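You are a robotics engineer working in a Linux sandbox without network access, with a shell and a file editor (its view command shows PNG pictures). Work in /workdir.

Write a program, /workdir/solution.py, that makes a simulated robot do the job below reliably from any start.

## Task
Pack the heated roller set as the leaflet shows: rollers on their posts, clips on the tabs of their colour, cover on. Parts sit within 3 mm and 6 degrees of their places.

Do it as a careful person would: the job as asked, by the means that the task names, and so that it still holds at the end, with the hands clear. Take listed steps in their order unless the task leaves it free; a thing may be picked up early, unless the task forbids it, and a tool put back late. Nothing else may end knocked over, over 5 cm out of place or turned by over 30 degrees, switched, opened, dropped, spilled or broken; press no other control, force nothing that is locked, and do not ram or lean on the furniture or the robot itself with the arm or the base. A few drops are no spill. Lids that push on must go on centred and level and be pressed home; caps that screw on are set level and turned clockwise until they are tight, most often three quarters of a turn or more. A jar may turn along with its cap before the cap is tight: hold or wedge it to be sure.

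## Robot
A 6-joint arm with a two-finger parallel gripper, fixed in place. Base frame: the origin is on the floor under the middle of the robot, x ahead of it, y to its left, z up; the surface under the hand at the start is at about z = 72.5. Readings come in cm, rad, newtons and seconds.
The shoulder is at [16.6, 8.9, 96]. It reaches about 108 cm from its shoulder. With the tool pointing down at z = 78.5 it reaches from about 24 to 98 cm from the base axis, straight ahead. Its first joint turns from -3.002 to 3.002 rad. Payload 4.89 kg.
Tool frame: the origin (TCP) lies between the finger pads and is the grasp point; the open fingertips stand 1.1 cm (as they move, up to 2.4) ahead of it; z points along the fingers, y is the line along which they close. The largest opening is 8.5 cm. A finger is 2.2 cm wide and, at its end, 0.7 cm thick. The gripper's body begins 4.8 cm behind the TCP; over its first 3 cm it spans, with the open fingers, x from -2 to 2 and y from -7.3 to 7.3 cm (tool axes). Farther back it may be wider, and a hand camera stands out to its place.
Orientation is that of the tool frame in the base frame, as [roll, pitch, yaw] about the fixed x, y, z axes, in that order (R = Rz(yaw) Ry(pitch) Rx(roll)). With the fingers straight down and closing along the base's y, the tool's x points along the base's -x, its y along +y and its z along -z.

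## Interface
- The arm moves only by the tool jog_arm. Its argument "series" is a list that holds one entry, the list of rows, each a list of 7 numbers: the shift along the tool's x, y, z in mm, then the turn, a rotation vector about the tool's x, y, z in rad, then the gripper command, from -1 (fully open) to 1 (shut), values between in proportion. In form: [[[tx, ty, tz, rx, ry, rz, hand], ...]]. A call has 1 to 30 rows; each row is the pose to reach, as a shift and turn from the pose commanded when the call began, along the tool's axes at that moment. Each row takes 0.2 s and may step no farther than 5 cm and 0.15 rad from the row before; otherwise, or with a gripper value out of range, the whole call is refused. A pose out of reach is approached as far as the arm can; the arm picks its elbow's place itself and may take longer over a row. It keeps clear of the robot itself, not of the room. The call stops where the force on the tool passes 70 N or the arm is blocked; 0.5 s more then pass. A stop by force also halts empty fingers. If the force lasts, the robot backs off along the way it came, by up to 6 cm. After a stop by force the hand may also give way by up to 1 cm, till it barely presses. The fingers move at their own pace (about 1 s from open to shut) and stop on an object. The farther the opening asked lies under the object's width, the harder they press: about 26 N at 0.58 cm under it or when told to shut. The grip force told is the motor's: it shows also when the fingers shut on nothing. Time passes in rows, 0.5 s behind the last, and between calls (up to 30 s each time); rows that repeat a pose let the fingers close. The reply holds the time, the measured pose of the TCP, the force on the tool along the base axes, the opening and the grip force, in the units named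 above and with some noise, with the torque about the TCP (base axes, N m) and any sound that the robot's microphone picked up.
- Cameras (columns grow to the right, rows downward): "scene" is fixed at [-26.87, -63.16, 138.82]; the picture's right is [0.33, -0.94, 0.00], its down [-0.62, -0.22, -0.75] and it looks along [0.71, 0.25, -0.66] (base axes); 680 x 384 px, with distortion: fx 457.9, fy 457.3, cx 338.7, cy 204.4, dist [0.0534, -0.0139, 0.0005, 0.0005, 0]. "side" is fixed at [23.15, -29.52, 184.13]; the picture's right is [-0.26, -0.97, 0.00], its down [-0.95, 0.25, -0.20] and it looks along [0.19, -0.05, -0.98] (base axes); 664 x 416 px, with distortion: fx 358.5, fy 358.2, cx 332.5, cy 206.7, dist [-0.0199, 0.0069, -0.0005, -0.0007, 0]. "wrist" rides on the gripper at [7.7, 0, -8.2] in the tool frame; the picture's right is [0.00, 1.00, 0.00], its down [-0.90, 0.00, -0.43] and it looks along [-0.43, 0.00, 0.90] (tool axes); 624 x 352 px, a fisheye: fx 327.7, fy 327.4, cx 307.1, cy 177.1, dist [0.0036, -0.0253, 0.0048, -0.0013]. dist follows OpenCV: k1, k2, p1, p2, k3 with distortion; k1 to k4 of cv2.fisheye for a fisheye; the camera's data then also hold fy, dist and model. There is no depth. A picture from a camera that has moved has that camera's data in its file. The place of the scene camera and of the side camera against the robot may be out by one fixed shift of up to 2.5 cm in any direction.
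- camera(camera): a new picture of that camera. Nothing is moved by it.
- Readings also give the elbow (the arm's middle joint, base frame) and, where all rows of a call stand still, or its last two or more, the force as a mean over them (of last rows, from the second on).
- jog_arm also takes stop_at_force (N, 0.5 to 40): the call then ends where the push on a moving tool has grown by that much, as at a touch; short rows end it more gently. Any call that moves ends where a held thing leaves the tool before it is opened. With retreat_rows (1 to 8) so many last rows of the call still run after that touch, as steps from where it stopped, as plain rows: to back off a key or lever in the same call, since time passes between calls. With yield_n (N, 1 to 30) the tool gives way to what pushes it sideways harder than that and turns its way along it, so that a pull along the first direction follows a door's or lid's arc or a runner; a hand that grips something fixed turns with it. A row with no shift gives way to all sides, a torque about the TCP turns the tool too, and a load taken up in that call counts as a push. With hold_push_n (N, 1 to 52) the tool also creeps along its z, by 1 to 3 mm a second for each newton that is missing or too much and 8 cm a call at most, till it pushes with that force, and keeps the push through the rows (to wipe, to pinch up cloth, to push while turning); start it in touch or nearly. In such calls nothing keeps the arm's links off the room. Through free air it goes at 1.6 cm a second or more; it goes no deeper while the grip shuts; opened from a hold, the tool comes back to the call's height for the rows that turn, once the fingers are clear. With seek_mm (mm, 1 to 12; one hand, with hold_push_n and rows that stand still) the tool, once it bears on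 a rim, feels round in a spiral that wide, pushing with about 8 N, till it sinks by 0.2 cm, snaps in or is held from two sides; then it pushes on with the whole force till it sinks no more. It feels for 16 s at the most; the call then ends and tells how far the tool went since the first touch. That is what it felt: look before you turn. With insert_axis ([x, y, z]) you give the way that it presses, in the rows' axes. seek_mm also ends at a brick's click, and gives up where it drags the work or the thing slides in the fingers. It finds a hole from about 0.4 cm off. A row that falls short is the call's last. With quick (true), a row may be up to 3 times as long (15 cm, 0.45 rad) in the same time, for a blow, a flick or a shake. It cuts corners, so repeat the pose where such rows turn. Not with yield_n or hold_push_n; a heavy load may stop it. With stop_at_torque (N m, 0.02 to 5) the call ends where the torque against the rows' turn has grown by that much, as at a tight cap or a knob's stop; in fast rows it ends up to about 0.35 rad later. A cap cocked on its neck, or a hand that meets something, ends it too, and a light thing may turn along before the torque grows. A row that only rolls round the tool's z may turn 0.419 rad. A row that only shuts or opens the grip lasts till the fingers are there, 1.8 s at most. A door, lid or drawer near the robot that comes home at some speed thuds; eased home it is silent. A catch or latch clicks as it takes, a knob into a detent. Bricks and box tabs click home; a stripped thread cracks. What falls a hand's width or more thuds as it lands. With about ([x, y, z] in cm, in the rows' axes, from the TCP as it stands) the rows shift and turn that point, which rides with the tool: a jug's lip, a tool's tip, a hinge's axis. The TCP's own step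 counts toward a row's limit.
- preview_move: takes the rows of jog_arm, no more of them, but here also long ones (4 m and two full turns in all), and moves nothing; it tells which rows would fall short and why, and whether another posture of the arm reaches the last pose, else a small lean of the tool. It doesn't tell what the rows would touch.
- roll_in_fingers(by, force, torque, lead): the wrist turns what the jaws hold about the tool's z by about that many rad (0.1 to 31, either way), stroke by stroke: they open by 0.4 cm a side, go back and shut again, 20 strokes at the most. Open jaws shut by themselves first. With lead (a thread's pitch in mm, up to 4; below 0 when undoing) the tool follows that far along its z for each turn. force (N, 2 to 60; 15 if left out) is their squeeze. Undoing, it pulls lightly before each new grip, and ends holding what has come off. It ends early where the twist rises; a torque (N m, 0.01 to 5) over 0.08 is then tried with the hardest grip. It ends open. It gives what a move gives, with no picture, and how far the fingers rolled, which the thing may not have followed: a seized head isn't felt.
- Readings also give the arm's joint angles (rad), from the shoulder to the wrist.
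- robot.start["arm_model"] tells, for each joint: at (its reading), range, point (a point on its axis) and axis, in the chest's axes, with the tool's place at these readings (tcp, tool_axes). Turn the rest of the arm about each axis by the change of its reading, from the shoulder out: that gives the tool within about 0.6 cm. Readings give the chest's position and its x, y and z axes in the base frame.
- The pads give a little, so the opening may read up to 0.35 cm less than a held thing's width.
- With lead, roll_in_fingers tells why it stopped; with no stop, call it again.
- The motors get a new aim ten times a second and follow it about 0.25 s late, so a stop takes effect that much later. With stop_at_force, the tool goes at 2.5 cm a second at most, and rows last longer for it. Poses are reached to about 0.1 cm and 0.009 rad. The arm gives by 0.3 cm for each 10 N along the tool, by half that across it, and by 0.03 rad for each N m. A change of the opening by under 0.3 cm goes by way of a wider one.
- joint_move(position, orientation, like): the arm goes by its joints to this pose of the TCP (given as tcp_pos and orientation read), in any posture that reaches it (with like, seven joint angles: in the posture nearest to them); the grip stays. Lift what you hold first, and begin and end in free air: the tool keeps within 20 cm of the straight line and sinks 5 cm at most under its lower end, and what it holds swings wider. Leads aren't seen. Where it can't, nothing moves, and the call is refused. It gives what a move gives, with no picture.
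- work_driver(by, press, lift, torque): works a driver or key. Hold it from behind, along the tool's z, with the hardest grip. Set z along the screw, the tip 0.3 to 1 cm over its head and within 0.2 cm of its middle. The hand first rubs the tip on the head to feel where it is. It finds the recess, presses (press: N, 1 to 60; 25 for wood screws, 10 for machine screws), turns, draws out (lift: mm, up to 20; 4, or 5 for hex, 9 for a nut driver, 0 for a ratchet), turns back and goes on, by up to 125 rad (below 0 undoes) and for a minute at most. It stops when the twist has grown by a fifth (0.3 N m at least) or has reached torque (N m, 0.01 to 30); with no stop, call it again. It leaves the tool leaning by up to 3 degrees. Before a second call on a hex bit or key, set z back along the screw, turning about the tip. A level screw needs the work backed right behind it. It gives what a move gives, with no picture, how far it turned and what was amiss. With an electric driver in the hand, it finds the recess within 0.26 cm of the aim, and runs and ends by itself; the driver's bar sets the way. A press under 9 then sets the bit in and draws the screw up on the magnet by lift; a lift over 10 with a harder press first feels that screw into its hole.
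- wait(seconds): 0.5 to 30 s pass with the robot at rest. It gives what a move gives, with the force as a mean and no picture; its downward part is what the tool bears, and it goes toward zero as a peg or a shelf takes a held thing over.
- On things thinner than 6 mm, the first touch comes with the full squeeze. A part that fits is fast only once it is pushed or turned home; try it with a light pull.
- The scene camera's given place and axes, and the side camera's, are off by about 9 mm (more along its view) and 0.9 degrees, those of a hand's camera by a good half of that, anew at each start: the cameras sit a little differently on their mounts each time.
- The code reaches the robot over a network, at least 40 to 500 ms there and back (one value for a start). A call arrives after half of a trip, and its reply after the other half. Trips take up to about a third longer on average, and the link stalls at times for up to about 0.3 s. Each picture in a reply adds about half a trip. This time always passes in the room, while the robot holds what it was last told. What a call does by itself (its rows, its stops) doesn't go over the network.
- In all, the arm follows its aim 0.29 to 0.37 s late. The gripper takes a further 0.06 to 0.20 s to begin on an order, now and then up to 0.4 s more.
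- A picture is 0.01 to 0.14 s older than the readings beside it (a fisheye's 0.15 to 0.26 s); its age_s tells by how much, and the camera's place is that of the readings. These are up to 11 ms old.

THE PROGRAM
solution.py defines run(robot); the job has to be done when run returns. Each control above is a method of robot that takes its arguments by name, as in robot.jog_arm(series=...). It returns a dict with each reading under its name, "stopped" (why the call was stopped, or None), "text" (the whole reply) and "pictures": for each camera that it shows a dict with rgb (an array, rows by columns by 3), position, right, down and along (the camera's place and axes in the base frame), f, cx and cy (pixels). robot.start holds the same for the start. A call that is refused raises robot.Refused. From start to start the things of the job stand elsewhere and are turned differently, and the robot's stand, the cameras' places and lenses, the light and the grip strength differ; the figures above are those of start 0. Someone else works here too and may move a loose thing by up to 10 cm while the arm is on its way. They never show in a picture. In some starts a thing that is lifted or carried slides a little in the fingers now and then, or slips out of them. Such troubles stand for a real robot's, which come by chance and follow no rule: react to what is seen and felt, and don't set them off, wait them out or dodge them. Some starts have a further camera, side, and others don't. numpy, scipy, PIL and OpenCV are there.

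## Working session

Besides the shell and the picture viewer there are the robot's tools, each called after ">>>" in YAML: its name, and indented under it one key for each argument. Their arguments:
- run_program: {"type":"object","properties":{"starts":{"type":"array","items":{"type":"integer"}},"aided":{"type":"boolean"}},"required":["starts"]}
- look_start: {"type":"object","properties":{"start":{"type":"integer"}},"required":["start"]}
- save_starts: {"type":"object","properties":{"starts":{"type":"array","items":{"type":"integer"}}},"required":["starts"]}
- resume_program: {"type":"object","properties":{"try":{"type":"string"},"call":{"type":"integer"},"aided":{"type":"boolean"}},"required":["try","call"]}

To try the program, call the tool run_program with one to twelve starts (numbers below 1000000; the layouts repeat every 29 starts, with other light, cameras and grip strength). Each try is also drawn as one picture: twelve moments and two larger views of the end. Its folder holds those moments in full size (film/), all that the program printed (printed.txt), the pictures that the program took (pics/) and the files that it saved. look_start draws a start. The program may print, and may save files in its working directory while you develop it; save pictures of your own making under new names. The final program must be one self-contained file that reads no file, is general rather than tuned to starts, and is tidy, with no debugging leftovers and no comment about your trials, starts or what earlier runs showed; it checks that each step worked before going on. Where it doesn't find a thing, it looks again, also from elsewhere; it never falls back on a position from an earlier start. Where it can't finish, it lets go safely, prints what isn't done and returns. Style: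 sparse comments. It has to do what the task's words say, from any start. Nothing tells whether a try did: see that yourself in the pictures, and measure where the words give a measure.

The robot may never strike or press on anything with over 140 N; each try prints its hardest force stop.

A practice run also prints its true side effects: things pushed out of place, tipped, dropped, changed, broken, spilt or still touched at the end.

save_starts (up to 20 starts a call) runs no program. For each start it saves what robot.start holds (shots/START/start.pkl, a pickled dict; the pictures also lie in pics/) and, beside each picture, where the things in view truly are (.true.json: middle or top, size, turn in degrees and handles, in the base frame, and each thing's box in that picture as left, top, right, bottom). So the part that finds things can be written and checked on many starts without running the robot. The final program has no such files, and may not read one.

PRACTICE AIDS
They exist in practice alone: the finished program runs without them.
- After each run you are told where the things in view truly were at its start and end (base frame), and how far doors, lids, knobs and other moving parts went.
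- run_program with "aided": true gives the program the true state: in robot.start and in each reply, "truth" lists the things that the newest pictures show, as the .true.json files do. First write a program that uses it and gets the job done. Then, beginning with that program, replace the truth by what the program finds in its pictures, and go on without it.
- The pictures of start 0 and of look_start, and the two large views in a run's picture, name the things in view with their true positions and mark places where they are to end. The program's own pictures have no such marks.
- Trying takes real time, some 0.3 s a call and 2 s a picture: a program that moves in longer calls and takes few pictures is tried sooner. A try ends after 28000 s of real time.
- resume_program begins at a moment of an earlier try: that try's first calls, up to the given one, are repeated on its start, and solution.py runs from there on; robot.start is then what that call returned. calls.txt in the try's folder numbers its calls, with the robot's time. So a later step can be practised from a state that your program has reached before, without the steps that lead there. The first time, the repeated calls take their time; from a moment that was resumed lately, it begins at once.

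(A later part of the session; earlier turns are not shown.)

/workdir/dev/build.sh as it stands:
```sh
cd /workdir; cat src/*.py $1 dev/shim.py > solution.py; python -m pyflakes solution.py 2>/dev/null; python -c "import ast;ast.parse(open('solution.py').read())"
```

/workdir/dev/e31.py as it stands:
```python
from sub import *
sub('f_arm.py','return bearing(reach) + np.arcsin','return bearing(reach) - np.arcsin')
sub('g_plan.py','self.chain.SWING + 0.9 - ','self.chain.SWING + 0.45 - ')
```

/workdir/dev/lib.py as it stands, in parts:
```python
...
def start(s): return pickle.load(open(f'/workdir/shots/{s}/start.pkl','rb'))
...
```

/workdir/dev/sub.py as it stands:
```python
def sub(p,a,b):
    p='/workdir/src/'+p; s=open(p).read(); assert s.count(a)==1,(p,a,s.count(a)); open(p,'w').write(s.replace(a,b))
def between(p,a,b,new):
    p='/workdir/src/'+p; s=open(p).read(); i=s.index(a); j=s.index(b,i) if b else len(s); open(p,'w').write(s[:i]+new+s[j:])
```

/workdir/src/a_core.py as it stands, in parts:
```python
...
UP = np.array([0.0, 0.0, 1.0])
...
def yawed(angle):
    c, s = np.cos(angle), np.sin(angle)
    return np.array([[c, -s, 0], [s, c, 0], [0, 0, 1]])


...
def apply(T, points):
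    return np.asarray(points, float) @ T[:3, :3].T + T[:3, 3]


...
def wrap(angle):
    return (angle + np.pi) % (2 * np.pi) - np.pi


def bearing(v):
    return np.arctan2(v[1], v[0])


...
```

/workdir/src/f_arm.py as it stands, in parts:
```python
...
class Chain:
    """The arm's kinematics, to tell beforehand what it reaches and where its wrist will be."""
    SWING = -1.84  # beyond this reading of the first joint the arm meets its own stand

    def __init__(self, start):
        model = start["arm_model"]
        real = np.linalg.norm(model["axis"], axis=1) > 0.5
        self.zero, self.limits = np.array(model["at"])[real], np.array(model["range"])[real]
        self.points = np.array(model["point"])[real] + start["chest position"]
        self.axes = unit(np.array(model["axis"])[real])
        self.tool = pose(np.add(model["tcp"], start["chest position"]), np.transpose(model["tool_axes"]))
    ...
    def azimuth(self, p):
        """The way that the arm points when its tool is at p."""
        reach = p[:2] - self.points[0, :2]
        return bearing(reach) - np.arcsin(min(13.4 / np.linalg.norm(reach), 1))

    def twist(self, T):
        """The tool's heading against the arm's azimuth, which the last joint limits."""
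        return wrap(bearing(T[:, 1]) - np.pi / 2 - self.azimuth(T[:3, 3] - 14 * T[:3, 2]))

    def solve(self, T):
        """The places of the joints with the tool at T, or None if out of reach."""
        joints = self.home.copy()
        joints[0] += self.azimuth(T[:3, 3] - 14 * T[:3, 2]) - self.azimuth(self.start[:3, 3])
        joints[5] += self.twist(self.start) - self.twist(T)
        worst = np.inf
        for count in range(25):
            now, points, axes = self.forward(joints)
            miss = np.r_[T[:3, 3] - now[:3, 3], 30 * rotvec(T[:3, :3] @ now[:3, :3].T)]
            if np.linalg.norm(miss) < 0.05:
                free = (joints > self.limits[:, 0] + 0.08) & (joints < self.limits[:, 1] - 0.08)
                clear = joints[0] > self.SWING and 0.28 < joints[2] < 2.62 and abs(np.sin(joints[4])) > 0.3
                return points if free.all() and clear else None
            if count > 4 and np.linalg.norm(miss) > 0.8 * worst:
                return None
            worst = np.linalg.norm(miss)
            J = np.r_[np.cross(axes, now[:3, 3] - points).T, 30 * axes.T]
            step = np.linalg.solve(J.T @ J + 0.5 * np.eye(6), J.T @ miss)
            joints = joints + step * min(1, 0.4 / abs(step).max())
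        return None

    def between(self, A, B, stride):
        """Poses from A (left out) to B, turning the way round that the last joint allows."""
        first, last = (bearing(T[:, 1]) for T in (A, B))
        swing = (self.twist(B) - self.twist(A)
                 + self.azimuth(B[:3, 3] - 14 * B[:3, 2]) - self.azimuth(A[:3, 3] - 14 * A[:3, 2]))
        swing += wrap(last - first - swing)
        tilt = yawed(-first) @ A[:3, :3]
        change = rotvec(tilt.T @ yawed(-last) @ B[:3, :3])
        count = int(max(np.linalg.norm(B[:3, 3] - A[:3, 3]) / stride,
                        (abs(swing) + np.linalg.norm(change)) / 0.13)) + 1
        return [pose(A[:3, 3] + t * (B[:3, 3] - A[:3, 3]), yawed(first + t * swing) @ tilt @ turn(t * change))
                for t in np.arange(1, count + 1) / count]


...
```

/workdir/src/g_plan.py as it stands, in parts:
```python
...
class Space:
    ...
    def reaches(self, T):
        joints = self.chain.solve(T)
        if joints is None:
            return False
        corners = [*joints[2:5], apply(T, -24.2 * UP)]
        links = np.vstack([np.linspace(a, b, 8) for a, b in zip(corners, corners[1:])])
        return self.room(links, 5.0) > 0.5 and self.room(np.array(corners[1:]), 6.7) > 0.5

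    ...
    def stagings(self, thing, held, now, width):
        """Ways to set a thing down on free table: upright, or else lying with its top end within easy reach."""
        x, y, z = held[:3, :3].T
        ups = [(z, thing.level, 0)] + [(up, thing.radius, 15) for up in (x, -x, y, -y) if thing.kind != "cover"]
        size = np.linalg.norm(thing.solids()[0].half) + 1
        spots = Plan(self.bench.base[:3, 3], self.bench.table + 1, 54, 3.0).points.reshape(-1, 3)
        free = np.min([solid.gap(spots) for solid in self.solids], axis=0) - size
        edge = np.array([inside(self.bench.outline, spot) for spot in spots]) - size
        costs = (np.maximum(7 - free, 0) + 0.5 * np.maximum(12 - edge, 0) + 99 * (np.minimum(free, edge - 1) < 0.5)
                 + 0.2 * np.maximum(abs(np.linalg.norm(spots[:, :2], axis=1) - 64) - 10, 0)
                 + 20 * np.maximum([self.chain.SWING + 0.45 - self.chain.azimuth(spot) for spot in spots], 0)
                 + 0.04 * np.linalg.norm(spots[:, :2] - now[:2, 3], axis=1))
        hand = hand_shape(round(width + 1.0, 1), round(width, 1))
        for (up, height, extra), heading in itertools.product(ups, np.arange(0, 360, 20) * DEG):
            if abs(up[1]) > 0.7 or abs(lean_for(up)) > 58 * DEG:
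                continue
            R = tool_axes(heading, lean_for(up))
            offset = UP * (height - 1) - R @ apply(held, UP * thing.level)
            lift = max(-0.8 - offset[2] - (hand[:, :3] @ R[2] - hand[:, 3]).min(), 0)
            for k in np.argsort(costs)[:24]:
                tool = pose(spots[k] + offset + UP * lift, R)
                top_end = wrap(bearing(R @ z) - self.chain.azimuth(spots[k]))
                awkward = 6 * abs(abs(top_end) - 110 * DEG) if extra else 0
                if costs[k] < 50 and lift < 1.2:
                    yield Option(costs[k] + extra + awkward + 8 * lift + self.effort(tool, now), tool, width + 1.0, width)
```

```bash
cd /workdir/dev; cat > e32.py <<'E'
from sub import *
sub('f_arm.py','''    def twist(self, T):
        """The tool's heading against the arm's azimuth, which the last joint limits."""
        return wrap(bearing(T[:, 1]) - np.pi / 2 - self.azimuth(T[:3, 3] - 14 * T[:3, 2]))
''','''    def swing(self, T):
        return self.azimuth(apply(T, -self.WRIST * UP))

    def twist(self, T):
        """The tool's heading against the arm's swing, which the last joint limits."""
        return wrap(bearing(T[:, 1]) - np.pi / 2 - self.swing(T))
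''')
sub('f_arm.py','''    SWING = -1.84  # beyond''','''    WRIST = 24.2  # behind the TCP
    LEAST_SWING = -1.84  # beyond''')
sub('f_arm.py','joints[0] > self.SWING','joints[0] > self.LEAST_SWING')
sub('f_arm.py','''self.azimuth(T[:3, 3] - 14 * T[:3, 2]) - self.azimuth(self.start[:3, 3])''','''self.swing(T) - self.swing(self.start)''')
sub('f_arm.py','''        swing = (self.twist(B) - self.twist(A)
                 + self.azimuth(B[:3, 3] - 14 * B[:3, 2]) - self.azimuth(A[:3, 3] - 14 * A[:3, 2]))
        swing += wrap(last - first - swing)
''','''        yaw = self.twist(B) - self.twist(A) + self.swing(B) - self.swing(A)
        yaw += wrap(last - first - yaw)
''')
sub('f_arm.py','(abs(swing) + np','(abs(yaw) + np')
sub('f_arm.py','yawed(first + t * swing)','yawed(first + t * yaw)')
sub('f_arm.py','"""The way that the arm points when its tool is at p."""','"""The way that the arm points when its wrist is over p."""')
sub('g_plan.py','self.chain.SWING','self.chain.LEAST_SWING')
sub('g_plan.py','apply(T, -24.2 * UP)','apply(T, -self.chain.WRIST * UP)')
E
python e32.py; cd ..; sh dev/build.sh dev/x_setup.py
```

```text
(no output)
```

>>> run_program:
  starts: [200,201,202,203,204,205,206,207,215,218]
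  aided: true

```text
start 200: the program ran to its end; ended at 994 s after 382 calls; force stops 0; side effects: none; picture: runs/017_start200/film.png
truly, at the start (base frame, cm): large roller middle [18.3, -51.3, 75.5], turned 148.0 degrees; large roller middle [24.6, -54.9, 75.5], turned -30.0 degrees; large roller middle [11.4, -57.6, 75.5], turned 74.0 degrees; large roller middle [37.1, -72.7, 75.5], turned 110.0 degrees; medium roller middle [34.8, -29.4, 75.5], turned 116.0 degrees; medium roller middle [4.4, -61.1, 75.5], turned 156.0 degrees; medium roller middle [22.4, -82.8, 75.5], turned -21.0 degrees; medium roller middle [23.2, -47.5, 75.5], turned -147.0 degrees; small roller middle [34.7, -61.7, 75.5], turned 100.0 degrees; small roller middle [33.6, -68.4, 75.5], turned 165.0 degrees; small roller middle [6.3, -76.2, 75.5], turned -90.0 degrees; small roller middle [29.8, -58.8, 75.5], turned 98.0 degrees; roller clip middle [60.9, -47.5, 74.2], turned 60.0 degrees; roller clip middle [49.6, -12.7, 74.2], turned 61.0 degrees; roller clip middle [25.5, -36.8, 74.2], turned 159.0 degrees; roller clip middle [51.5, -26.9, 74.2], turned -51.0 degrees
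truly, at the end (base frame, cm): large roller middle [52.1, -45.7, 79.3], turned -177.0 degrees; large roller middle [48.1, -49.5, 79.3], turned -55.0 degrees; large roller middle [56.1, -41.7, 79.3], turned 73.0 degrees; large roller middle [44.2, -53.6, 79.3], turned 45.0 degrees; medium roller middle [51.9, -37.6, 79.3], turned 125.0 degrees; medium roller middle [44.1, -45.4, 79.3], turned -149.0 degrees; medium roller middle [40.2, -49.4, 79.3], turned 1.0 degrees; medium roller middle [48.0, -41.6, 79.3], turned -102.0 degrees; small roller middle [44.1, -37.7, 79.3], turned 65.0 degrees; small roller middle [36.3, -45.6, 79.3], turned 140.0 degrees; small roller middle [40.2, -41.6, 79.3], turned -55.0 degrees; small roller middle [48.2, -33.7, 79.3], turned 54.0 degrees; roller clip middle [40.2, -55.6, 78.0], turned 45.0 degrees; roller clip middle [42.3, -57.6, 78.0], turned 45.0 degrees; roller clip middle [36.3, -51.6, 78.0], turned -135.0 degrees; roller clip middle [38.2, -53.5, 78.0], turned -135.0 degrees

start 201: the program ran to its end; ended at 1176 s after 417 calls; force stops 0; side effects: none; picture: runs/017_start201/film.png
truly, at the start (base frame, cm): large roller middle [38.2, -80.9, 75.5], turned -45.0 degrees; large roller middle [14.8, -82.9, 75.5], turned 75.0 degrees; large roller middle [24.3, -57.4, 75.5], turned -78.0 degrees; large roller middle [17.0, -62.6, 75.5], turned -33.0 degrees; medium roller middle [31.8, -73.4, 75.5], turned 178.0 degrees; medium roller middle [17.0, -77.3, 75.5], turned -52.0 degrees; medium roller middle [40.0, -65.5, 75.5], turned 78.0 degrees; medium roller middle [30.0, -63.0, 75.5], turned 157.0 degrees; small roller middle [46.4, -92.8, 75.5], turned 3.0 degrees; small roller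 middle [39.5, -40.9, 75.5], turned -150.0 degrees; small roller middle [29.4, -49.5, 75.5], turned 77.0 degrees; small roller middle [58.7, -65.9, 75.5], turned -116.0 degrees; roller clip middle [52.9, -29.0, 74.2], turned -159.0 degrees; roller clip middle [58.3, -31.5, 74.2], turned -157.0 degrees; roller clip middle [41.4, -36.3, 74.2], turned -58.0 degrees; roller clip middle [62.5, -23.6, 74.2], turned 88.0 degrees
truly, at the end (base frame, cm): large roller middle [51.3, -60.7, 79.3], turned 144.0 degrees; large roller middle [63.2, -48.8, 79.3], turned 168.0 degrees; large roller middle [59.2, -52.7, 79.3], turned -103.0 degrees; large roller middle [55.2, -56.7, 79.3], turned -28.0 degrees; medium roller middle [47.1, -56.5, 79.3], turned -167.0 degrees; medium roller middle [51.1, -52.6, 79.3], turned -7.0 degrees; medium roller middle [55.1, -48.7, 79.3], turned 43.0 degrees; medium roller middle [59.0, -44.6, 79.3], turned -59.0 degrees; small roller middle [55.2, -40.9, 79.3], turned -21.0 degrees; small roller middle [43.3, -52.7, 79.3], turned 125.0 degrees; small roller middle [47.3, -48.7, 79.3], turned 102.0 degrees; small roller middle [51.2, -44.8, 79.3], turned 176.0 degrees; roller clip middle [47.4, -62.7, 78.0], turned -135.0 degrees; roller clip middle [49.4, -64.7, 78.0], turned -135.0 degrees; roller clip middle [43.2, -58.6, 78.0], turned -135.0 degrees; roller clip middle [45.3, -60.6, 78.0], turned 45.0 degrees

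start 202: the program ran to its end; ended at 1366 s after 522 calls; force stops 0; side effects: none; picture: runs/017_start202/film.png
truly, at the start (base frame, cm): large roller middle [2.7, -74.3, 75.5], turned -24.0 degrees; large roller middle [25.3, -59.1, 75.5], turned -98.0 degrees; large roller middle [15.4, -65.5, 75.5], turned -146.0 degrees; large roller middle [59.9, -58.6, 75.5], turned 79.0 degrees; medium roller middle [30.7, -35.9, 75.5], turned -98.0 degrees; medium roller middle [38.8, -74.0, 75.5], turned -27.0 degrees; medium roller middle [22.1, -48.6, 75.5], turned 148.0 degrees; medium roller middle [26.8, -44.7, 75.5], turned 30.0 degrees; small roller middle [8.1, -78.4, 75.5], turned -122.0 degrees; small roller middle [9.1, -59.9, 75.5], turned -132.0 degrees; small roller middle [51.8, -64.7, 75.5], turned -172.0 degrees; small roller middle [41.9, -88.9, 75.5], turned 88.0 degrees; roller clip middle [66.0, -12.6, 74.2], turned 143.0 degrees; roller clip middle [60.6, -17.4, 74.2], turned 30.0 degrees; roller clip middle [32.8, -45.3, 74.2], turned 15.0 degrees; roller clip middle [46.6, -28.7, 74.2], turned -125.0 degrees
truly, at the end (base frame, cm): large roller middle [51.7, -52.8, 79.3], turned 52.0 degrees; large roller middle [55.6, -48.7, 79.3], turned 24.0 degrees; large roller middle [44.0, -60.9, 79.3], turned 171.0 degrees; large roller middle [47.9, -56.8, 79.3], turned 47.0 degrees; medium roller middle [39.8, -56.9, 79.3], turned -175.0 degrees; medium roller middle [51.4, -44.7, 79.3], turned -35.0 degrees; medium roller middle [43.7, -52.8, 79.3], turned -176.0 degrees; medium roller middle [47.5, -48.8, 79.3], turned 56.0 degrees; small roller middle [39.8, -49.1, 79.3], turned -122.0 degrees; small roller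 middle [35.9, -53.1, 79.3], turned 90.0 degrees; small roller middle [47.5, -41.0, 79.3], turned -16.0 degrees; small roller middle [43.6, -45.0, 79.3], turned 84.0 degrees; roller clip middle [42.4, -65.2, 78.0], turned 46.0 degrees; roller clip middle [40.1, -63.0, 78.0], turned -133.0 degrees; roller clip middle [36.2, -59.2, 78.0], turned 46.0 degrees; roller clip middle [38.0, -61.0, 78.0], turned -130.0 degrees

start 203: the program ran to its end; ended at 989 s after 361 calls; force stops 0; side effects: none; picture: runs/017_start203/film.png
truly, at the start (base frame, cm): large roller middle [22.4, -60.5, 75.5], turned -60.0 degrees; large roller middle [45.6, -52.3, 75.5], turned 178.0 degrees; large roller middle [44.7, -80.3, 75.5], turned -26.0 degrees; large roller middle [27.3, -37.2, 75.5], turned 54.0 degrees; medium roller middle [18.0, -47.2, 75.5], turned -87.0 degrees; medium roller middle [39.5, -56.5, 75.5], turned -168.0 degrees; medium roller middle [31.0, -42.5, 75.5], turned -32.0 degrees; medium roller middle [25.3, -50.0, 75.5], turned 78.0 degrees; small roller middle [37.6, -65.3, 75.5], turned -168.0 degrees; small roller middle [33.4, -79.0, 75.5], turned 20.0 degrees; small roller middle [8.2, -54.6, 75.5], turned -2.0 degrees; small roller middle [12.9, -50.4, 75.5], turned -150.0 degrees; roller clip middle [46.4, -20.7, 74.2], turned 81.0 degrees; roller clip middle [76.4, 10.0, 74.2], turned 106.0 degrees; roller clip middle [53.2, -8.2, 74.2], turned -139.0 degrees; roller clip middle [61.8, -9.1, 74.2], turned 42.0 degrees
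truly, at the end (base frame, cm): large roller middle [66.6, -31.1, 79.3], turned -50.0 degrees; large roller middle [62.8, -34.9, 79.3], turned 173.0 degrees; large roller middle [54.8, -42.8, 79.3], turned -81.0 degrees; large roller middle [58.8, -39.0, 79.3], turned 129.0 degrees; medium roller middle [58.6, -30.9, 79.3], turned -42.0 degrees; medium roller middle [54.7, -34.9, 79.3], turned -133.0 degrees; medium roller middle [62.6, -26.9, 79.3], turned -39.0 degrees; medium roller middle [50.7, -38.8, 79.3], turned 133.0 degrees; small roller middle [50.8, -31.0, 79.3], turned -145.0 degrees; small roller middle [46.9, -35.0, 79.3], turned 75.0 degrees; small roller middle [58.7, -23.1, 79.3], turned -48.0 degrees; small roller middle [54.8, -27.2, 79.3], turned -98.0 degrees; roller clip middle [53.1, -47.1, 78.0], turned 45.0 degrees; roller clip middle [50.8, -45.0, 78.0], turned 45.0 degrees; roller clip middle [48.8, -42.9, 78.0], turned -135.0 degrees; roller clip middle [46.8, -40.9, 78.0], turned 45.0 degrees

start 204: the program ran to its end; ended at 1084 s after 390 calls; force stops 0; side effects: none; picture: runs/017_start204/film.png
truly, at the start (base frame, cm): large roller middle [35.7, -40.9, 75.5], turned 68.0 degrees; large roller middle [29.1, -87.1, 75.5], turned 58.0 degrees; large roller middle [27.0, -56.0, 75.5], turned -59.0 degrees; large roller middle [62.2, -55.5, 75.5], turned -32.0 degrees; medium roller middle [49.0, -70.4, 75.5], turned -79.0 degrees; medium roller middle [35.7, -67.5, 75.5], turned -35.0 degrees; medium roller middle [9.1, -68.4, 75.5], turned 150.0 degrees; medium roller middle [11.0, -79.2, 75.5], turned -81.0 degrees; small roller middle [29.4, -76.6, 75.5], turned 38.0 degrees; small roller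 middle [14.8, -84.2, 75.5], turned 30.0 degrees; small roller middle [27.0, -64.4, 75.5], turned 39.0 degrees; small roller middle [10.3, -60.5, 75.5], turned -112.0 degrees; roller clip middle [67.9, -12.3, 74.2], turned -1.0 degrees; roller clip middle [74.7, -2.2, 74.2], turned 124.0 degrees; roller clip middle [63.5, -17.1, 74.2], turned 43.0 degrees; roller clip middle [43.6, -30.8, 74.2], turned -15.0 degrees
truly, at the end (base frame, cm): large roller middle [47.7, -57.0, 79.3], turned 1.0 degrees; large roller middle [55.7, -49.1, 79.3], turned 76.0 degrees; large roller middle [51.7, -53.0, 79.3], turned -63.0 degrees; large roller middle [59.5, -45.2, 79.3], turned -84.0 degrees; medium roller middle [47.6, -49.0, 79.3], turned -113.0 degrees; medium roller middle [51.5, -45.0, 79.3], turned -40.0 degrees; medium roller middle [55.6, -41.1, 79.3], turned 147.0 degrees; medium roller middle [43.6, -52.9, 79.3], turned -136.0 degrees; small roller middle [51.7, -37.2, 79.3], turned -161.0 degrees; small roller middle [47.7, -41.3, 79.3], turned 65.0 degrees; small roller middle [43.8, -45.2, 79.3], turned 51.0 degrees; small roller middle [39.8, -49.1, 79.3], turned -87.0 degrees; roller clip middle [43.9, -59.1, 78.0], turned -135.0 degrees; roller clip middle [45.9, -61.2, 78.0], turned 45.0 degrees; roller clip middle [41.8, -57.1, 78.0], turned 45.0 degrees; roller clip middle [39.7, -55.1, 78.0], turned 45.0 degrees

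start 205: the program ran to its end; ended at 1272 s after 462 calls; force stops 0; side effects: none; picture: runs/017_start205/film.png
truly, at the start (base frame, cm): large roller middle [56.2, -72.6, 75.5], turned -5.0 degrees; large roller middle [24.1, -59.5, 75.5], turned 105.0 degrees; large roller middle [36.6, -64.5, 75.5], turned -24.0 degrees; large roller middle [33.3, -82.7, 75.5], turned -29.0 degrees; medium roller middle [57.5, -34.3, 75.5], turned 177.0 degrees; medium roller middle [40.4, -49.0, 75.5], turned -177.0 degrees; medium roller middle [30.9, -69.4, 75.5], turned 12.0 degrees; medium roller middle [25.1, -78.2, 75.5], turned -169.0 degrees; small roller middle [63.0, -67.7, 75.5], turned 103.0 degrees; small roller middle [33.9, -50.4, 75.5], turned 60.0 degrees; small roller middle [46.6, -42.2, 75.5], turned 158.0 degrees; small roller middle [40.6, -74.1, 75.5], turned 157.0 degrees; roller clip middle [78.8, -4.2, 74.2], turned 80.0 degrees; roller clip middle [72.4, -24.9, 74.2], turned 130.0 degrees; roller clip middle [78.6, -52.4, 74.2], turned 6.0 degrees; roller clip middle [92.6, -6.0, 74.2], turned 49.0 degrees
truly, at the end (base frame, cm): large roller middle [69.8, -49.1, 79.3], turned 1.0 degrees; large roller middle [73.8, -45.2, 79.3], turned 56.0 degrees; large roller middle [65.9, -53.0, 79.3], turned -10.0 degrees; large roller middle [61.8, -57.0, 79.3], turned -74.0 degrees; medium roller middle [61.8, -48.9, 79.3], turned 151.0 degrees; medium roller middle [65.7, -45.0, 79.3], turned -121.0 degrees; medium roller middle [57.8, -52.9, 79.3], turned 69.0 degrees; medium roller middle [69.6, -41.1, 79.3], turned 65.0 degrees; small roller middle [61.9, -41.2, 79.3], turned 128.0 degrees; small roller middle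 [65.8, -37.2, 79.3], turned 22.0 degrees; small roller middle [54.0, -49.1, 79.3], turned 144.0 degrees; small roller middle [57.9, -45.1, 79.3], turned -179.0 degrees; roller clip middle [60.0, -61.1, 78.0], turned 45.0 degrees; roller clip middle [58.1, -59.2, 78.0], turned 45.0 degrees; roller clip middle [55.8, -56.9, 78.0], turned 48.0 degrees; roller clip middle [54.0, -55.1, 78.0], turned -135.0 degrees

start 206: the program ran to its end; ended at 1299 s after 493 calls; force stops 0; side effects: none; picture: runs/017_start206/film.png
truly, at the start (base frame, cm): large roller middle [32.1, -50.2, 75.5], turned -15.0 degrees; large roller middle [27.7, -64.7, 75.5], turned -35.0 degrees; large roller middle [40.5, -61.8, 75.5], turned -45.0 degrees; large roller middle [28.0, -73.2, 75.5], turned -51.0 degrees; medium roller middle [34.6, -35.9, 75.5], turned -159.0 degrees; medium roller middle [45.3, -58.0, 75.5], turned -96.0 degrees; medium roller middle [50.1, -80.8, 75.5], turned -14.0 degrees; medium roller middle [14.4, -64.2, 75.5], turned 47.0 degrees; small roller middle [32.7, -86.9, 75.5], turned 32.0 degrees; small roller middle [35.1, -59.3, 75.5], turned 9.0 degrees; small roller middle [53.5, -62.7, 75.5], turned 66.0 degrees; small roller middle [33.8, -66.4, 75.5], turned 93.0 degrees; roller clip middle [46.4, -30.3, 74.2], turned -2.0 degrees; roller clip middle [63.1, -17.6, 74.2], turned -115.0 degrees; roller clip middle [78.3, 0.4, 74.2], turned -56.0 degrees; roller clip middle [51.4, -17.3, 74.2], turned -92.0 degrees
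truly, at the end (base frame, cm): large roller middle [54.8, -50.0, 79.3], turned -70.0 degrees; large roller middle [58.7, -46.1, 79.3], turned -20.0 degrees; large roller middle [62.7, -42.0, 79.3], turned -40.0 degrees; large roller middle [66.7, -38.2, 79.3], turned 52.0 degrees; medium roller middle [50.7, -45.8, 79.3], turned -153.0 degrees; medium roller middle [54.7, -41.9, 79.3], turned -81.0 degrees; medium roller middle [58.6, -38.1, 79.3], turned -9.0 degrees; medium roller middle [62.6, -34.1, 79.3], turned 177.0 degrees; small roller middle [54.8, -34.2, 79.3], turned 56.0 degrees; small roller middle [58.7, -30.2, 79.3], turned 120.0 degrees; small roller middle [46.8, -42.0, 79.3], turned 17.0 degrees; small roller middle [50.8, -38.1, 79.3], turned 118.0 degrees; roller clip middle [50.8, -52.0, 78.0], turned 45.0 degrees; roller clip middle [53.0, -54.1, 78.0], turned -135.0 degrees; roller clip middle [48.8, -50.0, 78.0], turned -135.0 degrees; roller clip middle [46.8, -48.0, 78.0], turned -135.0 degrees

start 207: the program ran to its end; ended at 1222 s after 506 calls; force stops 0; side effects: none; picture: runs/017_start207/film.png
truly, at the start (base frame, cm): large roller middle [43.4, -70.3, 75.5], turned 105.0 degrees; large roller middle [21.2, -50.4, 75.5], turned 118.0 degrees; large roller middle [29.3, -36.7, 75.5], turned -20.0 degrees; large roller middle [6.7, -64.6, 75.5], turned 84.0 degrees; medium roller middle [46.3, -58.9, 75.5], turned 43.0 degrees; medium roller middle [32.2, -42.7, 75.5], turned -14.0 degrees; medium roller middle [39.0, -59.3, 75.5], turned -113.0 degrees; medium roller middle [31.6, -70.3, 75.5], turned -42.0 degrees; small roller middle [34.4, -50.9, 75.5], turned -77.0 degrees; small roller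 middle [20.9, -69.1, 75.5], turned -108.0 degrees; small roller middle [35.4, -26.0, 75.5], turned -45.0 degrees; small roller middle [31.3, -57.5, 75.5], turned -44.0 degrees; roller clip middle [76.3, 2.4, 74.2], turned -146.0 degrees; roller clip middle [60.1, -11.5, 74.2], turned -51.0 degrees; roller clip middle [72.3, -34.3, 74.2], turned -85.0 degrees; roller clip middle [45.4, -21.4, 74.2], turned -98.0 degrees
truly, at the end (base frame, cm): large roller middle [59.2, -38.6, 79.3], turned 170.0 degrees; large roller middle [63.2, -34.6, 79.3], turned 13.0 degrees; large roller middle [51.2, -46.5, 79.3], turned -76.0 degrees; large roller middle [55.2, -42.5, 79.3], turned 89.0 degrees; medium roller middle [51.1, -38.3, 79.3], turned 47.0 degrees; medium roller middle [55.0, -34.4, 79.3], turned 21.0 degrees; medium roller middle [59.1, -30.5, 79.3], turned -84.0 degrees; medium roller middle [47.2, -42.4, 79.3], turned 13.0 degrees; small roller middle [51.2, -30.6, 79.3], turned -52.0 degrees; small roller middle [43.3, -38.6, 79.3], turned 114.0 degrees; small roller middle [55.2, -26.7, 79.3], turned -85.0 degrees; small roller middle [47.3, -34.5, 79.3], turned -49.0 degrees; roller clip middle [49.5, -50.6, 78.0], turned -135.0 degrees; roller clip middle [47.4, -48.5, 78.0], turned -135.0 degrees; roller clip middle [43.4, -44.6, 78.0], turned -135.0 degrees; roller clip middle [45.4, -46.6, 78.0], turned -135.0 degrees

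start 215: the program ran to its end; ended at 1934 s after 698 calls; force stops 0; side effects: none; picture: runs/017_start215/film.png
truly, at the start (base frame, cm): large roller middle [26.1, -53.5, 75.5], turned 143.0 degrees; large roller middle [25.5, -71.9, 75.5], turned 13.0 degrees; large roller middle [16.7, -63.8, 75.5], turned 6.0 degrees; large roller middle [30.3, -57.4, 75.5], turned 130.0 degrees; medium roller middle [50.9, -16.0, 75.5], turned 98.0 degrees; medium roller middle [37.8, -84.7, 75.5], turned 20.0 degrees; medium roller middle [9.8, -60.5, 75.5], turned -53.0 degrees; medium roller middle [11.8, -75.2, 75.5], turned -30.0 degrees; small roller middle [34.4, -73.4, 75.5], turned 172.0 degrees; small roller middle [32.7, -63.0, 75.5], turned -85.0 degrees; small roller middle [45.3, -24.8, 75.5], turned -167.0 degrees; small roller middle [46.4, -61.1, 75.5], turned -117.0 degrees; roller clip middle [66.0, -10.6, 74.2], turned -36.0 degrees; roller clip middle [62.0, -20.8, 74.2], turned 44.0 degrees; roller clip middle [41.9, -27.8, 74.2], turned 72.0 degrees; roller clip middle [63.1, -28.5, 74.2], turned -112.0 degrees
truly, at the end (base frame, cm): large roller middle [55.7, -42.1, 79.3], turned 177.0 degrees; large roller middle [47.8, -49.9, 79.3], turned -41.0 degrees; large roller middle [59.6, -38.2, 79.3], turned 150.0 degrees; large roller middle [51.7, -46.1, 79.3], turned -175.0 degrees; medium roller middle [47.5, -41.9, 79.3], turned 63.0 degrees; medium roller middle [51.5, -37.9, 79.3], turned 35.0 degrees; medium roller middle [55.6, -34.0, 79.3], turned 101.0 degrees; medium roller middle [66.4, -11.3, 75.5], turned -35.0 degrees; small roller middle [72.4, -29.4, 75.5], turned 108.0 degrees; small roller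 middle [51.7, -30.2, 79.3], turned -32.0 degrees; small roller middle [43.8, -38.0, 79.3], turned -171.0 degrees; small roller middle [47.8, -34.1, 79.3], turned -142.0 degrees; roller clip middle [45.8, -54.0, 78.0], turned -135.0 degrees; roller clip middle [43.9, -52.0, 78.0], turned 45.0 degrees; roller clip middle [40.1, -48.3, 78.0], turned -135.0 degrees; roller clip middle [63.4, -23.5, 73.4], turned 130.0 degrees
Not done: a pink clip could not be seated.
Not done: a pink clip is not in its place.
Not done: a pink roller is not in its place.
Not done: a teal roller is not in its place.
Not done: the cover is not in its place.

start 218: the program ran to its end; ended at 1658 s after 590 calls; force stops 0; side effects: none; picture: runs/017_start218/film.png
truly, at the start (base frame, cm): large roller middle [21.5, -60.4, 75.5], turned 37.0 degrees; large roller middle [14.6, -64.6, 75.5], turned 94.0 degrees; large roller middle [21.1, -49.3, 75.5], turned 146.0 degrees; large roller middle [34.4, -62.3, 75.5], turned 33.0 degrees; medium roller middle [-2.0, -75.9, 75.5], turned -157.0 degrees; medium roller middle [23.9, -78.6, 75.5], turned -166.0 degrees; medium roller middle [7.4, -59.0, 75.5], turned 142.0 degrees; medium roller middle [6.6, -65.9, 75.5], turned 86.0 degrees; small roller middle [30.2, -68.0, 75.5], turned 58.0 degrees; small roller middle [27.1, -28.2, 75.5], turned 82.0 degrees; small roller middle [30.6, -55.2, 75.5], turned 44.0 degrees; small roller middle [6.5, -48.1, 75.5], turned -120.0 degrees; roller clip middle [46.8, -17.5, 74.2], turned -29.0 degrees; roller clip middle [49.9, -8.0, 74.2], turned -10.0 degrees; roller clip middle [76.9, -11.5, 74.2], turned -68.0 degrees; roller clip middle [67.4, -0.1, 74.2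], turned 4.0 degrees
truly, at the end (base frame, cm): large roller middle [44.6, -46.1, 79.3], turned 42.0 degrees; large roller middle [48.7, -42.0, 79.3], turned 128.0 degrees; large roller middle [29.2, -62.4, 75.5], turned 78.0 degrees; large roller middle [52.6, -38.2, 79.3], turned -102.0 degrees; medium roller middle [44.4, -38.0, 79.3], turned -102.0 degrees; medium roller middle [36.6, -45.8, 79.3], turned -144.0 degrees; medium roller middle [40.6, -41.9, 79.3], turned 157.0 degrees; medium roller middle [48.5, -34.0, 79.3], turned 95.0 degrees; small roller middle [32.8, -42.1, 79.3], turned 23.0 degrees; small roller middle [36.7, -38.0, 79.3], turned 86.0 degrees; small roller middle [44.6, -30.2, 79.3], turned 106.0 degrees; small roller middle [40.7, -34.1, 79.3], turned -45.0 degrees; roller clip middle [71.5, 3.6, 73.4], turned -30.0 degrees; roller clip middle [71.6, 3.6, 75.2], turned -30.0 degrees; roller clip middle [32.5, -47.8, 78.0], turned -136.0 degrees; roller clip middle [34.9, -50.2, 78.0], turned 46.0 degrees
Not done: a purple clip could not be seated.
Not done: a purple clip is not in its place.
Not done: a purple roller is not in its place.
Not done: the cover is not in its place.
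```

```bash
cd /workdir; for s in 215 218; do echo == $s; awk '/SETUP askew/{f=1} f' runs/017_start$s/log.txt | grep -vE " (base|orient|sits|examine|blob|grip|lower|search) " | cut -c1-150 | head -60; done
```

```text
== 215
426 1163 1563 found the cover [ 41.91 -33.5   80.07] [0. 0. 1.]
434 1190 1597 grasp the cover 0.3 [ 41.86 -32.56  86.44] [ 0.28 -0.43 -0.86] 3.0
436 1195 1605 closed 1.59 [ 0.01  0.07 -0.01]
436 1195 1605 place the cover False 4.9 [ 24.45 -71.37  83.07] [-0.  0. -1.]
445 1217 1642 AUDIT a pink clip
447 1219 1646 AUDIT a teal clip
449 1222 1650 AUDIT a teal clip
459 1248 1694 BLOCKED a teal clip plan_grasp ['a teal clip', 'a pink clip', 'a teal roller', 'a pink roller', 'a pink clip', 'a teal roller']
469 1306 1772 grasp a teal clip 7.2 [ 38.45 -46.81  81.07] [ 0.  0. -1.] 3.2
471 1314 1780 closed 1.78 [ 0.09 -0.08  0.05]
471 1314 1780 place a teal clip False 1.4 [ 63.53 -23.4   77.31] [-0.  0. -1.]
483 1349 1832 BLOCKED a pink clip plan_seating ['a teal clip', 'a pink clip', 'a pink roller', 'a teal roller', 'a purple clip', 'a purple roller', 'a
485 1362 1844 grasp a pink roller 0.6 [ 43.69 -45.97  81.77] [ 0.  0. -1.] 4.3
487 1368 1852 closed 2.84 [ 0.03  0.06 -0.05]
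487 1368 1852 place a pink roller False 1.7 [ 66.46 -11.38  77.92] [ 0. -0. -1.]
502 1427 1946 grasp a pink clip 10.7 [ 41.73 -49.89  80.25] [ 0.09 -0.09 -0.99] 3.2
504 1442 1959 closed 1.82 [ 0.05 -0.03 -0.07]
504 1442 1959 place a pink clip False 2.1 [ 30.42 -53.21  76.39] [ 0.02 -0.12 -0.99]
516 1472 2005 BLOCKED a teal clip plan_seating ['a teal roller', 'a pink clip', 'a purple clip', 'a teal roller', 'a purple roller']
518 1482 2015 grasp a teal roller 0.7 [ 39.86 -41.99  81.83] [ 0.  0. -1.] 3.7
520 1488 2021 closed 2.23 [-0.02 -0.03 -0.11]
520 1488 2021 place a teal roller False 2.6 [ 72.42 -29.37  77.92] [-0.  0. -1.]
534 1525 2077 grasp a teal clip 1.9 [ 36.61 -44.82  79.87] [ 0.  0. -1.] 3.2
536 1530 2083 closed 1.81 [-0.05 -0.07  0.06]
536 1530 2083 place a teal clip False 2.6 [75.4  -5.37 76.13] [-0.  0. -1.]
544 1548 2109 grasp a teal clip 0.0 [ 63.73 -23.47  76.07] [ 0.  0. -1.] 3.2
546 1554 2113 closed 1.8 [ 0.01 -0.18 -0.02]
546 1554 2113 place a teal clip True 1.8 [ 37.75 -45.97  79.85] [ 0. -0. -1.]
550 1565 2134 centred [ 0.09 -0.07] [-0.02  0.03] [0.1, 0.6, 0.0]
555 1574 2146 grasp a teal clip 0.0 [75.55 -5.42 76.07] [ 0.  0. -1.] 3.2
557 1580 2151 closed 1.81 [ 0.11 -0.   -0.05]
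557 1580 2151 place a teal clip True 2.0 [ 35.79 -44.01  79.81] [-0.  0. -1.]
561 1593 2176 centred [ 0.1  -0.03] [-0.01 -0.04] [0.4, -0.4, 0.1]
568 1607 2195 grasp a pink clip 0.2 [ 30.43 -53.3   76.07] [ 0.  0. -1.] 3.2
570 1614 2200 closed 1.82 [-0.01  0.    0.04]
570 1614 2200 place a pink clip True 1.6 [ 39.78 -47.99  79.91] [-0.  0. -1.]
574 1623 2215 place a pink clip True 9.5 [ 39.78 -47.99  79.91] [-0.  0. -1.]
578 1631 2226 place a pink clip False 1.4 [ 63.44 -23.37  76.11] [-0.  0. -1.]
589 1653 2249 RECHECK 0.06265539047251915 [41 53 42 73]
591 1658 2254 grasp a pink clip 0.0 [ 63.5  -23.37  76.07] [ 0.  0. -1.] 3.2
593 1664 2257 closed 1.79 [-0.03  0.02  0.06]
593 1664 2257 place a pink clip True 17.5 [ 39.76 -47.98  79.93] [-0.  0. -1.]
597 1674 2271 place a pink clip True 25.4 [ 39.76 -47.98  79.93] [-0.  0. -1.]
601 1682 2283 place a pink clip False 1.4 [ 63.41 -23.36  76.13] [-0.  0. -1.]
612 1704 2305 RECHECK 0.04132196647217814 [50 52 45 74]
614 1708 2309 grasp a pink clip 0.0 [ 63.37 -23.47  76.07] [ 0.  0. -1.] 3.2
616 1715 2313 closed 1.78 [-0.04 -0.07  0.03]
616 1715 2313 place a pink clip True 33.6 [ 39.76 -47.97  79.9 ] [ 0. -0. -1.]
620 1725 2325 place a pink clip True 41.5 [ 39.76 -47.97  79.9 ] [ 0. -0. -1.]
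624 1733 2337 place a pink clip False 1.4 [ 63.41 -23.35  76.1 ] [ 0. -0. -1.]
625 1737 2342   stopped: None ['heard: thud']
627 1739 2345   stopped: stopped in row 1: the held thing left the tool; the commanded pose is now the measured one []
627 1739 2345 SLIPPED a pink clip [ 63.25 -23.28  84.33] stopped in row 1: the held thing left the tool; the commanded pose is now the measured one
631 1747 2355 found a pink clip [ 43.03 -20.    73.47] [ 0.86 -0.51  0.  ]
640 1778 2386 grasp a pink clip 16.5 [ 44.59 -20.91  75.67] [ 0.  0. -1.] 3.2
642 1785 2390 closed 1.81 [-0.08 -0.02 -0.07]
642 1785 2391 place a pink clip False 17.1 [ 63.51 -23.31  75.6 ] [-0. -0. -1.]
656 1822 2431 grasp a pink clip 17.0 [ 63.48 -23.4   75.27] [ 0.  0. -1.] 3.2
658 1829 2436 closed 1.8 [-0.04 -0.1  -0.07]
658 1829 2436 place a pink clip False 18.0 [ 63.41 -23.39  75.2 ] [-0. -0. -1.]
== 218
378 1017 1430 found the cover [ 49.93 -42.99  75.61] [0. 0. 1.]
386 1039 1455 grasp the cover 0.8 [ 49.86 -42.97  86.12] [ 0.  0. -1.] 3.0
388 1044 1461 closed 1.77 [ 0.03 -0.01  0.02]
388 1044 1461 place the cover False 2.0 [ 71.4  -17.38  83.14] [ 0.  0. -1.]
397 1064 1490 AUDIT a purple clip
409 1088 1525 BLOCKED a purple clip plan_seating ['a purple clip', 'a purple roller', 'a pink clip', 'a pink roller', 'a pink clip', 'a purple roller'
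411 1098 1536 grasp a purple roller 1.6 [ 40.67 -50.05  81.73] [ 0.  0. -1.] 5.0
413 1104 1542 closed 3.57 [0.13 0.02 0.12]
413 1104 1542 place a purple roller False 2.1 [ 29.47 -62.48  78.05] [ 0. -0. -1.]
426 1139 1589 grasp a purple clip 5.5 [ 38.07 -53.37  79.91] [ 0.  0. -1.] 2.5
428 1146 1597 closed 1.79 [ 0.02 -0.09  0.04]
428 1146 1597 place a purple clip False 2.9 [74.39  3.61 76.15] [ 0.  0. -1.]
445 1193 1677 grasp a purple clip 12.1 [72.63  2.89 75.71] [ 0.63  0.23 -0.74] 3.2
447 1205 1686 closed 1.8 [-0.06 -0.02  0.03]
447 1205 1686 place a purple clip False 2.1 [72.33  3.26 75.31] [-0.7   0.25 -0.67]
452 1219 1711 lost a purple clip [71.37  3.61 72.61] 0.48
455 1224 1717 found a purple clip [69.66  4.38 73.51] [ 0.94 -0.34  0.  ]
463 1252 1759 grasp a purple clip 5.4 [72.11  3.4  75.97] [-0.71  0.25 -0.66] 3.2
465 1265 1771 closed 1.79 [0.01 0.01 0.1 ]
465 1265 1771 place a purple clip False 4.3 [73.39  3.96 75.5 ] [ 0.65 -0.24 -0.72]
481 1309 1841 grasp a purple clip 12.0 [74.24  3.61 75.71] [ 0.63 -0.22 -0.74] 3.2
483 1323 1851 closed 1.8 [0.05 0.01 0.09]
483 1323 1852 place a purple clip False 2.7 [72.44  3.22 75.27] [-0.7   0.25 -0.67]
500 1370 1926 grasp a purple clip 11.9 [70.03  3.94 76.08] [ 0.67 -0.12 -0.74] 3.2
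502 1383 1936 closed 1.88 [-0.03 -0.02 -0.12]
502 1383 1936 place a purple clip False 4.0 [72.24  3.29 75.23] [-0.7   0.25 -0.67]
519 1432 2010 grasp a purple clip 12.1 [71.64  3.5  75.87] [-0.64  0.2  -0.74] 3.2
521 1444 2019 closed 1.84 [-0.03  0.05  0.04]
521 1444 2020 place a purple clip False 12.9 [73.34  3.98 76.41] [ 0.7  -0.26 -0.66]
538 1493 2094 grasp a purple clip 11.7 [74.14  3.71 76.16] [ 0.66 -0.14 -0.74] 3.2
540 1505 2103 closed 1.88 [-0.07  0.07 -0.06]
540 1505 2103 place a purple clip False 3.1 [72.25  3.29 75.27] [-0.69  0.25 -0.68]
557 1555 2175 grasp a purple clip 12.3 [71.64  3.37 75.71] [-0.72  0.23 -0.66] 3.2
559 1568 2186 closed 1.81 [-0.03  0.04 -0.05]
559 1568 2186 place a purple clip False 3.8 [73.5   3.92 75.32] [ 0.63 -0.23 -0.74]
570 1596 2220 found a purple clip [73.39  4.22 73.51] [ 0.94 -0.33  0.  ]
578 1622 2256 grasp a purple clip 15.2 [74.88  3.65 76.49] [-0.02 -0.04 -1.  ] 3.2
580 1635 2266 closed 1.8 [ 0.04  0.1  -0.03]
580 1635 2266 place a purple clip False 22.0 [74.36  3.6  75.23] [-0.01 -0.02 -1.  ]
583 1646 2280 place a purple clip False 22.1 [71.36  3.6  75.23] [-0.01 -0.02 -1.  ]
```

```bash
cd /workdir; for s in 200 201 202 203 204 205 206 207; do echo "== $s"; grep -E "SETUP|BASE MOVED|RECHECK [0-9]*\.[3-9]|SLID|SLIPPED|MISSED|SEEK|NOT SEATED|BLOCKED|AUDIT|stopped|no route|FELL|place .* False| lost " runs/017_start$s/log.txt | awk '{$2="";$3="";print}' | sed -E 's/\[.*//; s/  +/ /g; s/ False .*/ stage/; s/ a / /' | cut -c1-60 | tr '\n' ';'; echo; done
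```

```text
== 200
49 SETUP base pink clip ;95 place pink clip stage;135 SETUP deck purple roller ;154 place purple roller stage;211 SETUP deck pink roller ;224 place pink roller stage;292 SETUP deck teal roller ;308 place teal roller stage;340 SETUP askew the cover ;357 place the cover stage;
== 201
49 SETUP deck purple clip ;62 place purple clip stage;132 SETUP leaflet purple roller ;167 place purple roller stage;201 SETUP deck pink roller ;214 place pink roller stage;277 SETUP deck teal roller ;290 place teal roller stage;322 SETUP askew the cover ;335 place the cover stage;344 AUDIT purple clip;354 BLOCKED purple clip plan_seating ;358 place purple roller stage;373 place purple clip stage;
== 202
20 lost teal roller ;49 SETUP cover purple clip ;97 MISSED ;99 lost purple clip ;111 place purple clip stage;144 stopped: stopped in row 8: the held thing left the tool;;144 SETUP no travel;144 SLIPPED purple roller ;183 place purple roller stage;184 stopped: stopped in row 16: the held thing left the tool;184 SLIPPED purple roller ;199 place purple roller stage;215 place purple roller stage;250 SETUP others pink roller ;283 place pink roller stage;319 SLID;333 SETUP deck teal roller ;349 place teal roller stage;382 SETUP askew the cover ;396 MISSED ;411 MISSED ;428 place the cover stage;441 AUDIT teal clip;451 BLOCKED teal clip plan_seating ;455 place teal roller stage;471 place teal clip stage;483 BASE MOVED 0.7657323060122938 ;
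== 203
49 SETUP cover pink clip ;98 place pink clip stage;132 SETUP oncover purple roller ;165 place purple roller stage;198 SETUP base pink roller ;233 place pink roller stage;278 SETUP deck teal roller ;292 place teal roller stage;324 SETUP askew the cover ;337 place the cover stage;
== 204
20 lost purple roller ;26 SLID;52 SETUP base purple clip ;99 place purple clip stage;139 SETUP edge purple roller ;173 no route;180 no route;191 place purple roller stage;208 place purple roller stage;241 SETUP deck pink roller ;254 place pink roller stage;321 SETUP edge teal roller ;348 place teal roller stage;369 stopped: stopped in row 9: the held thing left the tool;;369 SETUP no travel;369 SLIPPED the cover ;
== 205
49 SETUP deck pink clip ;61 MISSED ;81 place pink clip stage;155 SETUP edge purple roller ;193 place purple roller stage;227 SETUP base pink roller ;264 place pink roller stage;310 SETUP others teal roller ;343 place teal roller stage;366 SETUP askew the cover ;380 MISSED ;395 MISSED ;409 MISSED ;424 MISSED ;437 place the cover stage;
== 206
50 SETUP deckup pink clip ;63 place pink clip stage;131 SETUP deck purple roller ;144 MISSED ;155 MISSED ;171 place purple roller stage;193 SLID;210 place purple roller stage;245 SETUP leaflet pink roller ;292 place pink roller stage;337 SETUP cover teal roller ;369 place teal roller stage;391 SETUP askew the cover ;404 place the cover stage;413 AUDIT teal clip;427 BLOCKED teal clip plan_seating ;431 place teal roller stage;446 place teal clip stage;
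== 207
50 SETUP others purple clip ;97 no route;101 no route;103 no route;107 no route;113 place purple clip stage;131 place purple clip stage;170 SETUP leaflet purple roller ;213 place purple roller stage;246 SETUP oncover pink roller ;287 place pink roller stage;333 SETUP base teal roller ;366 place teal roller stage;388 SETUP askew the cover ;402 MISSED ;414 place the cover stage;427 AUDIT teal clip;437 BLOCKED teal clip plan_seating ;441 place teal roller stage;456 place teal clip stage;
```

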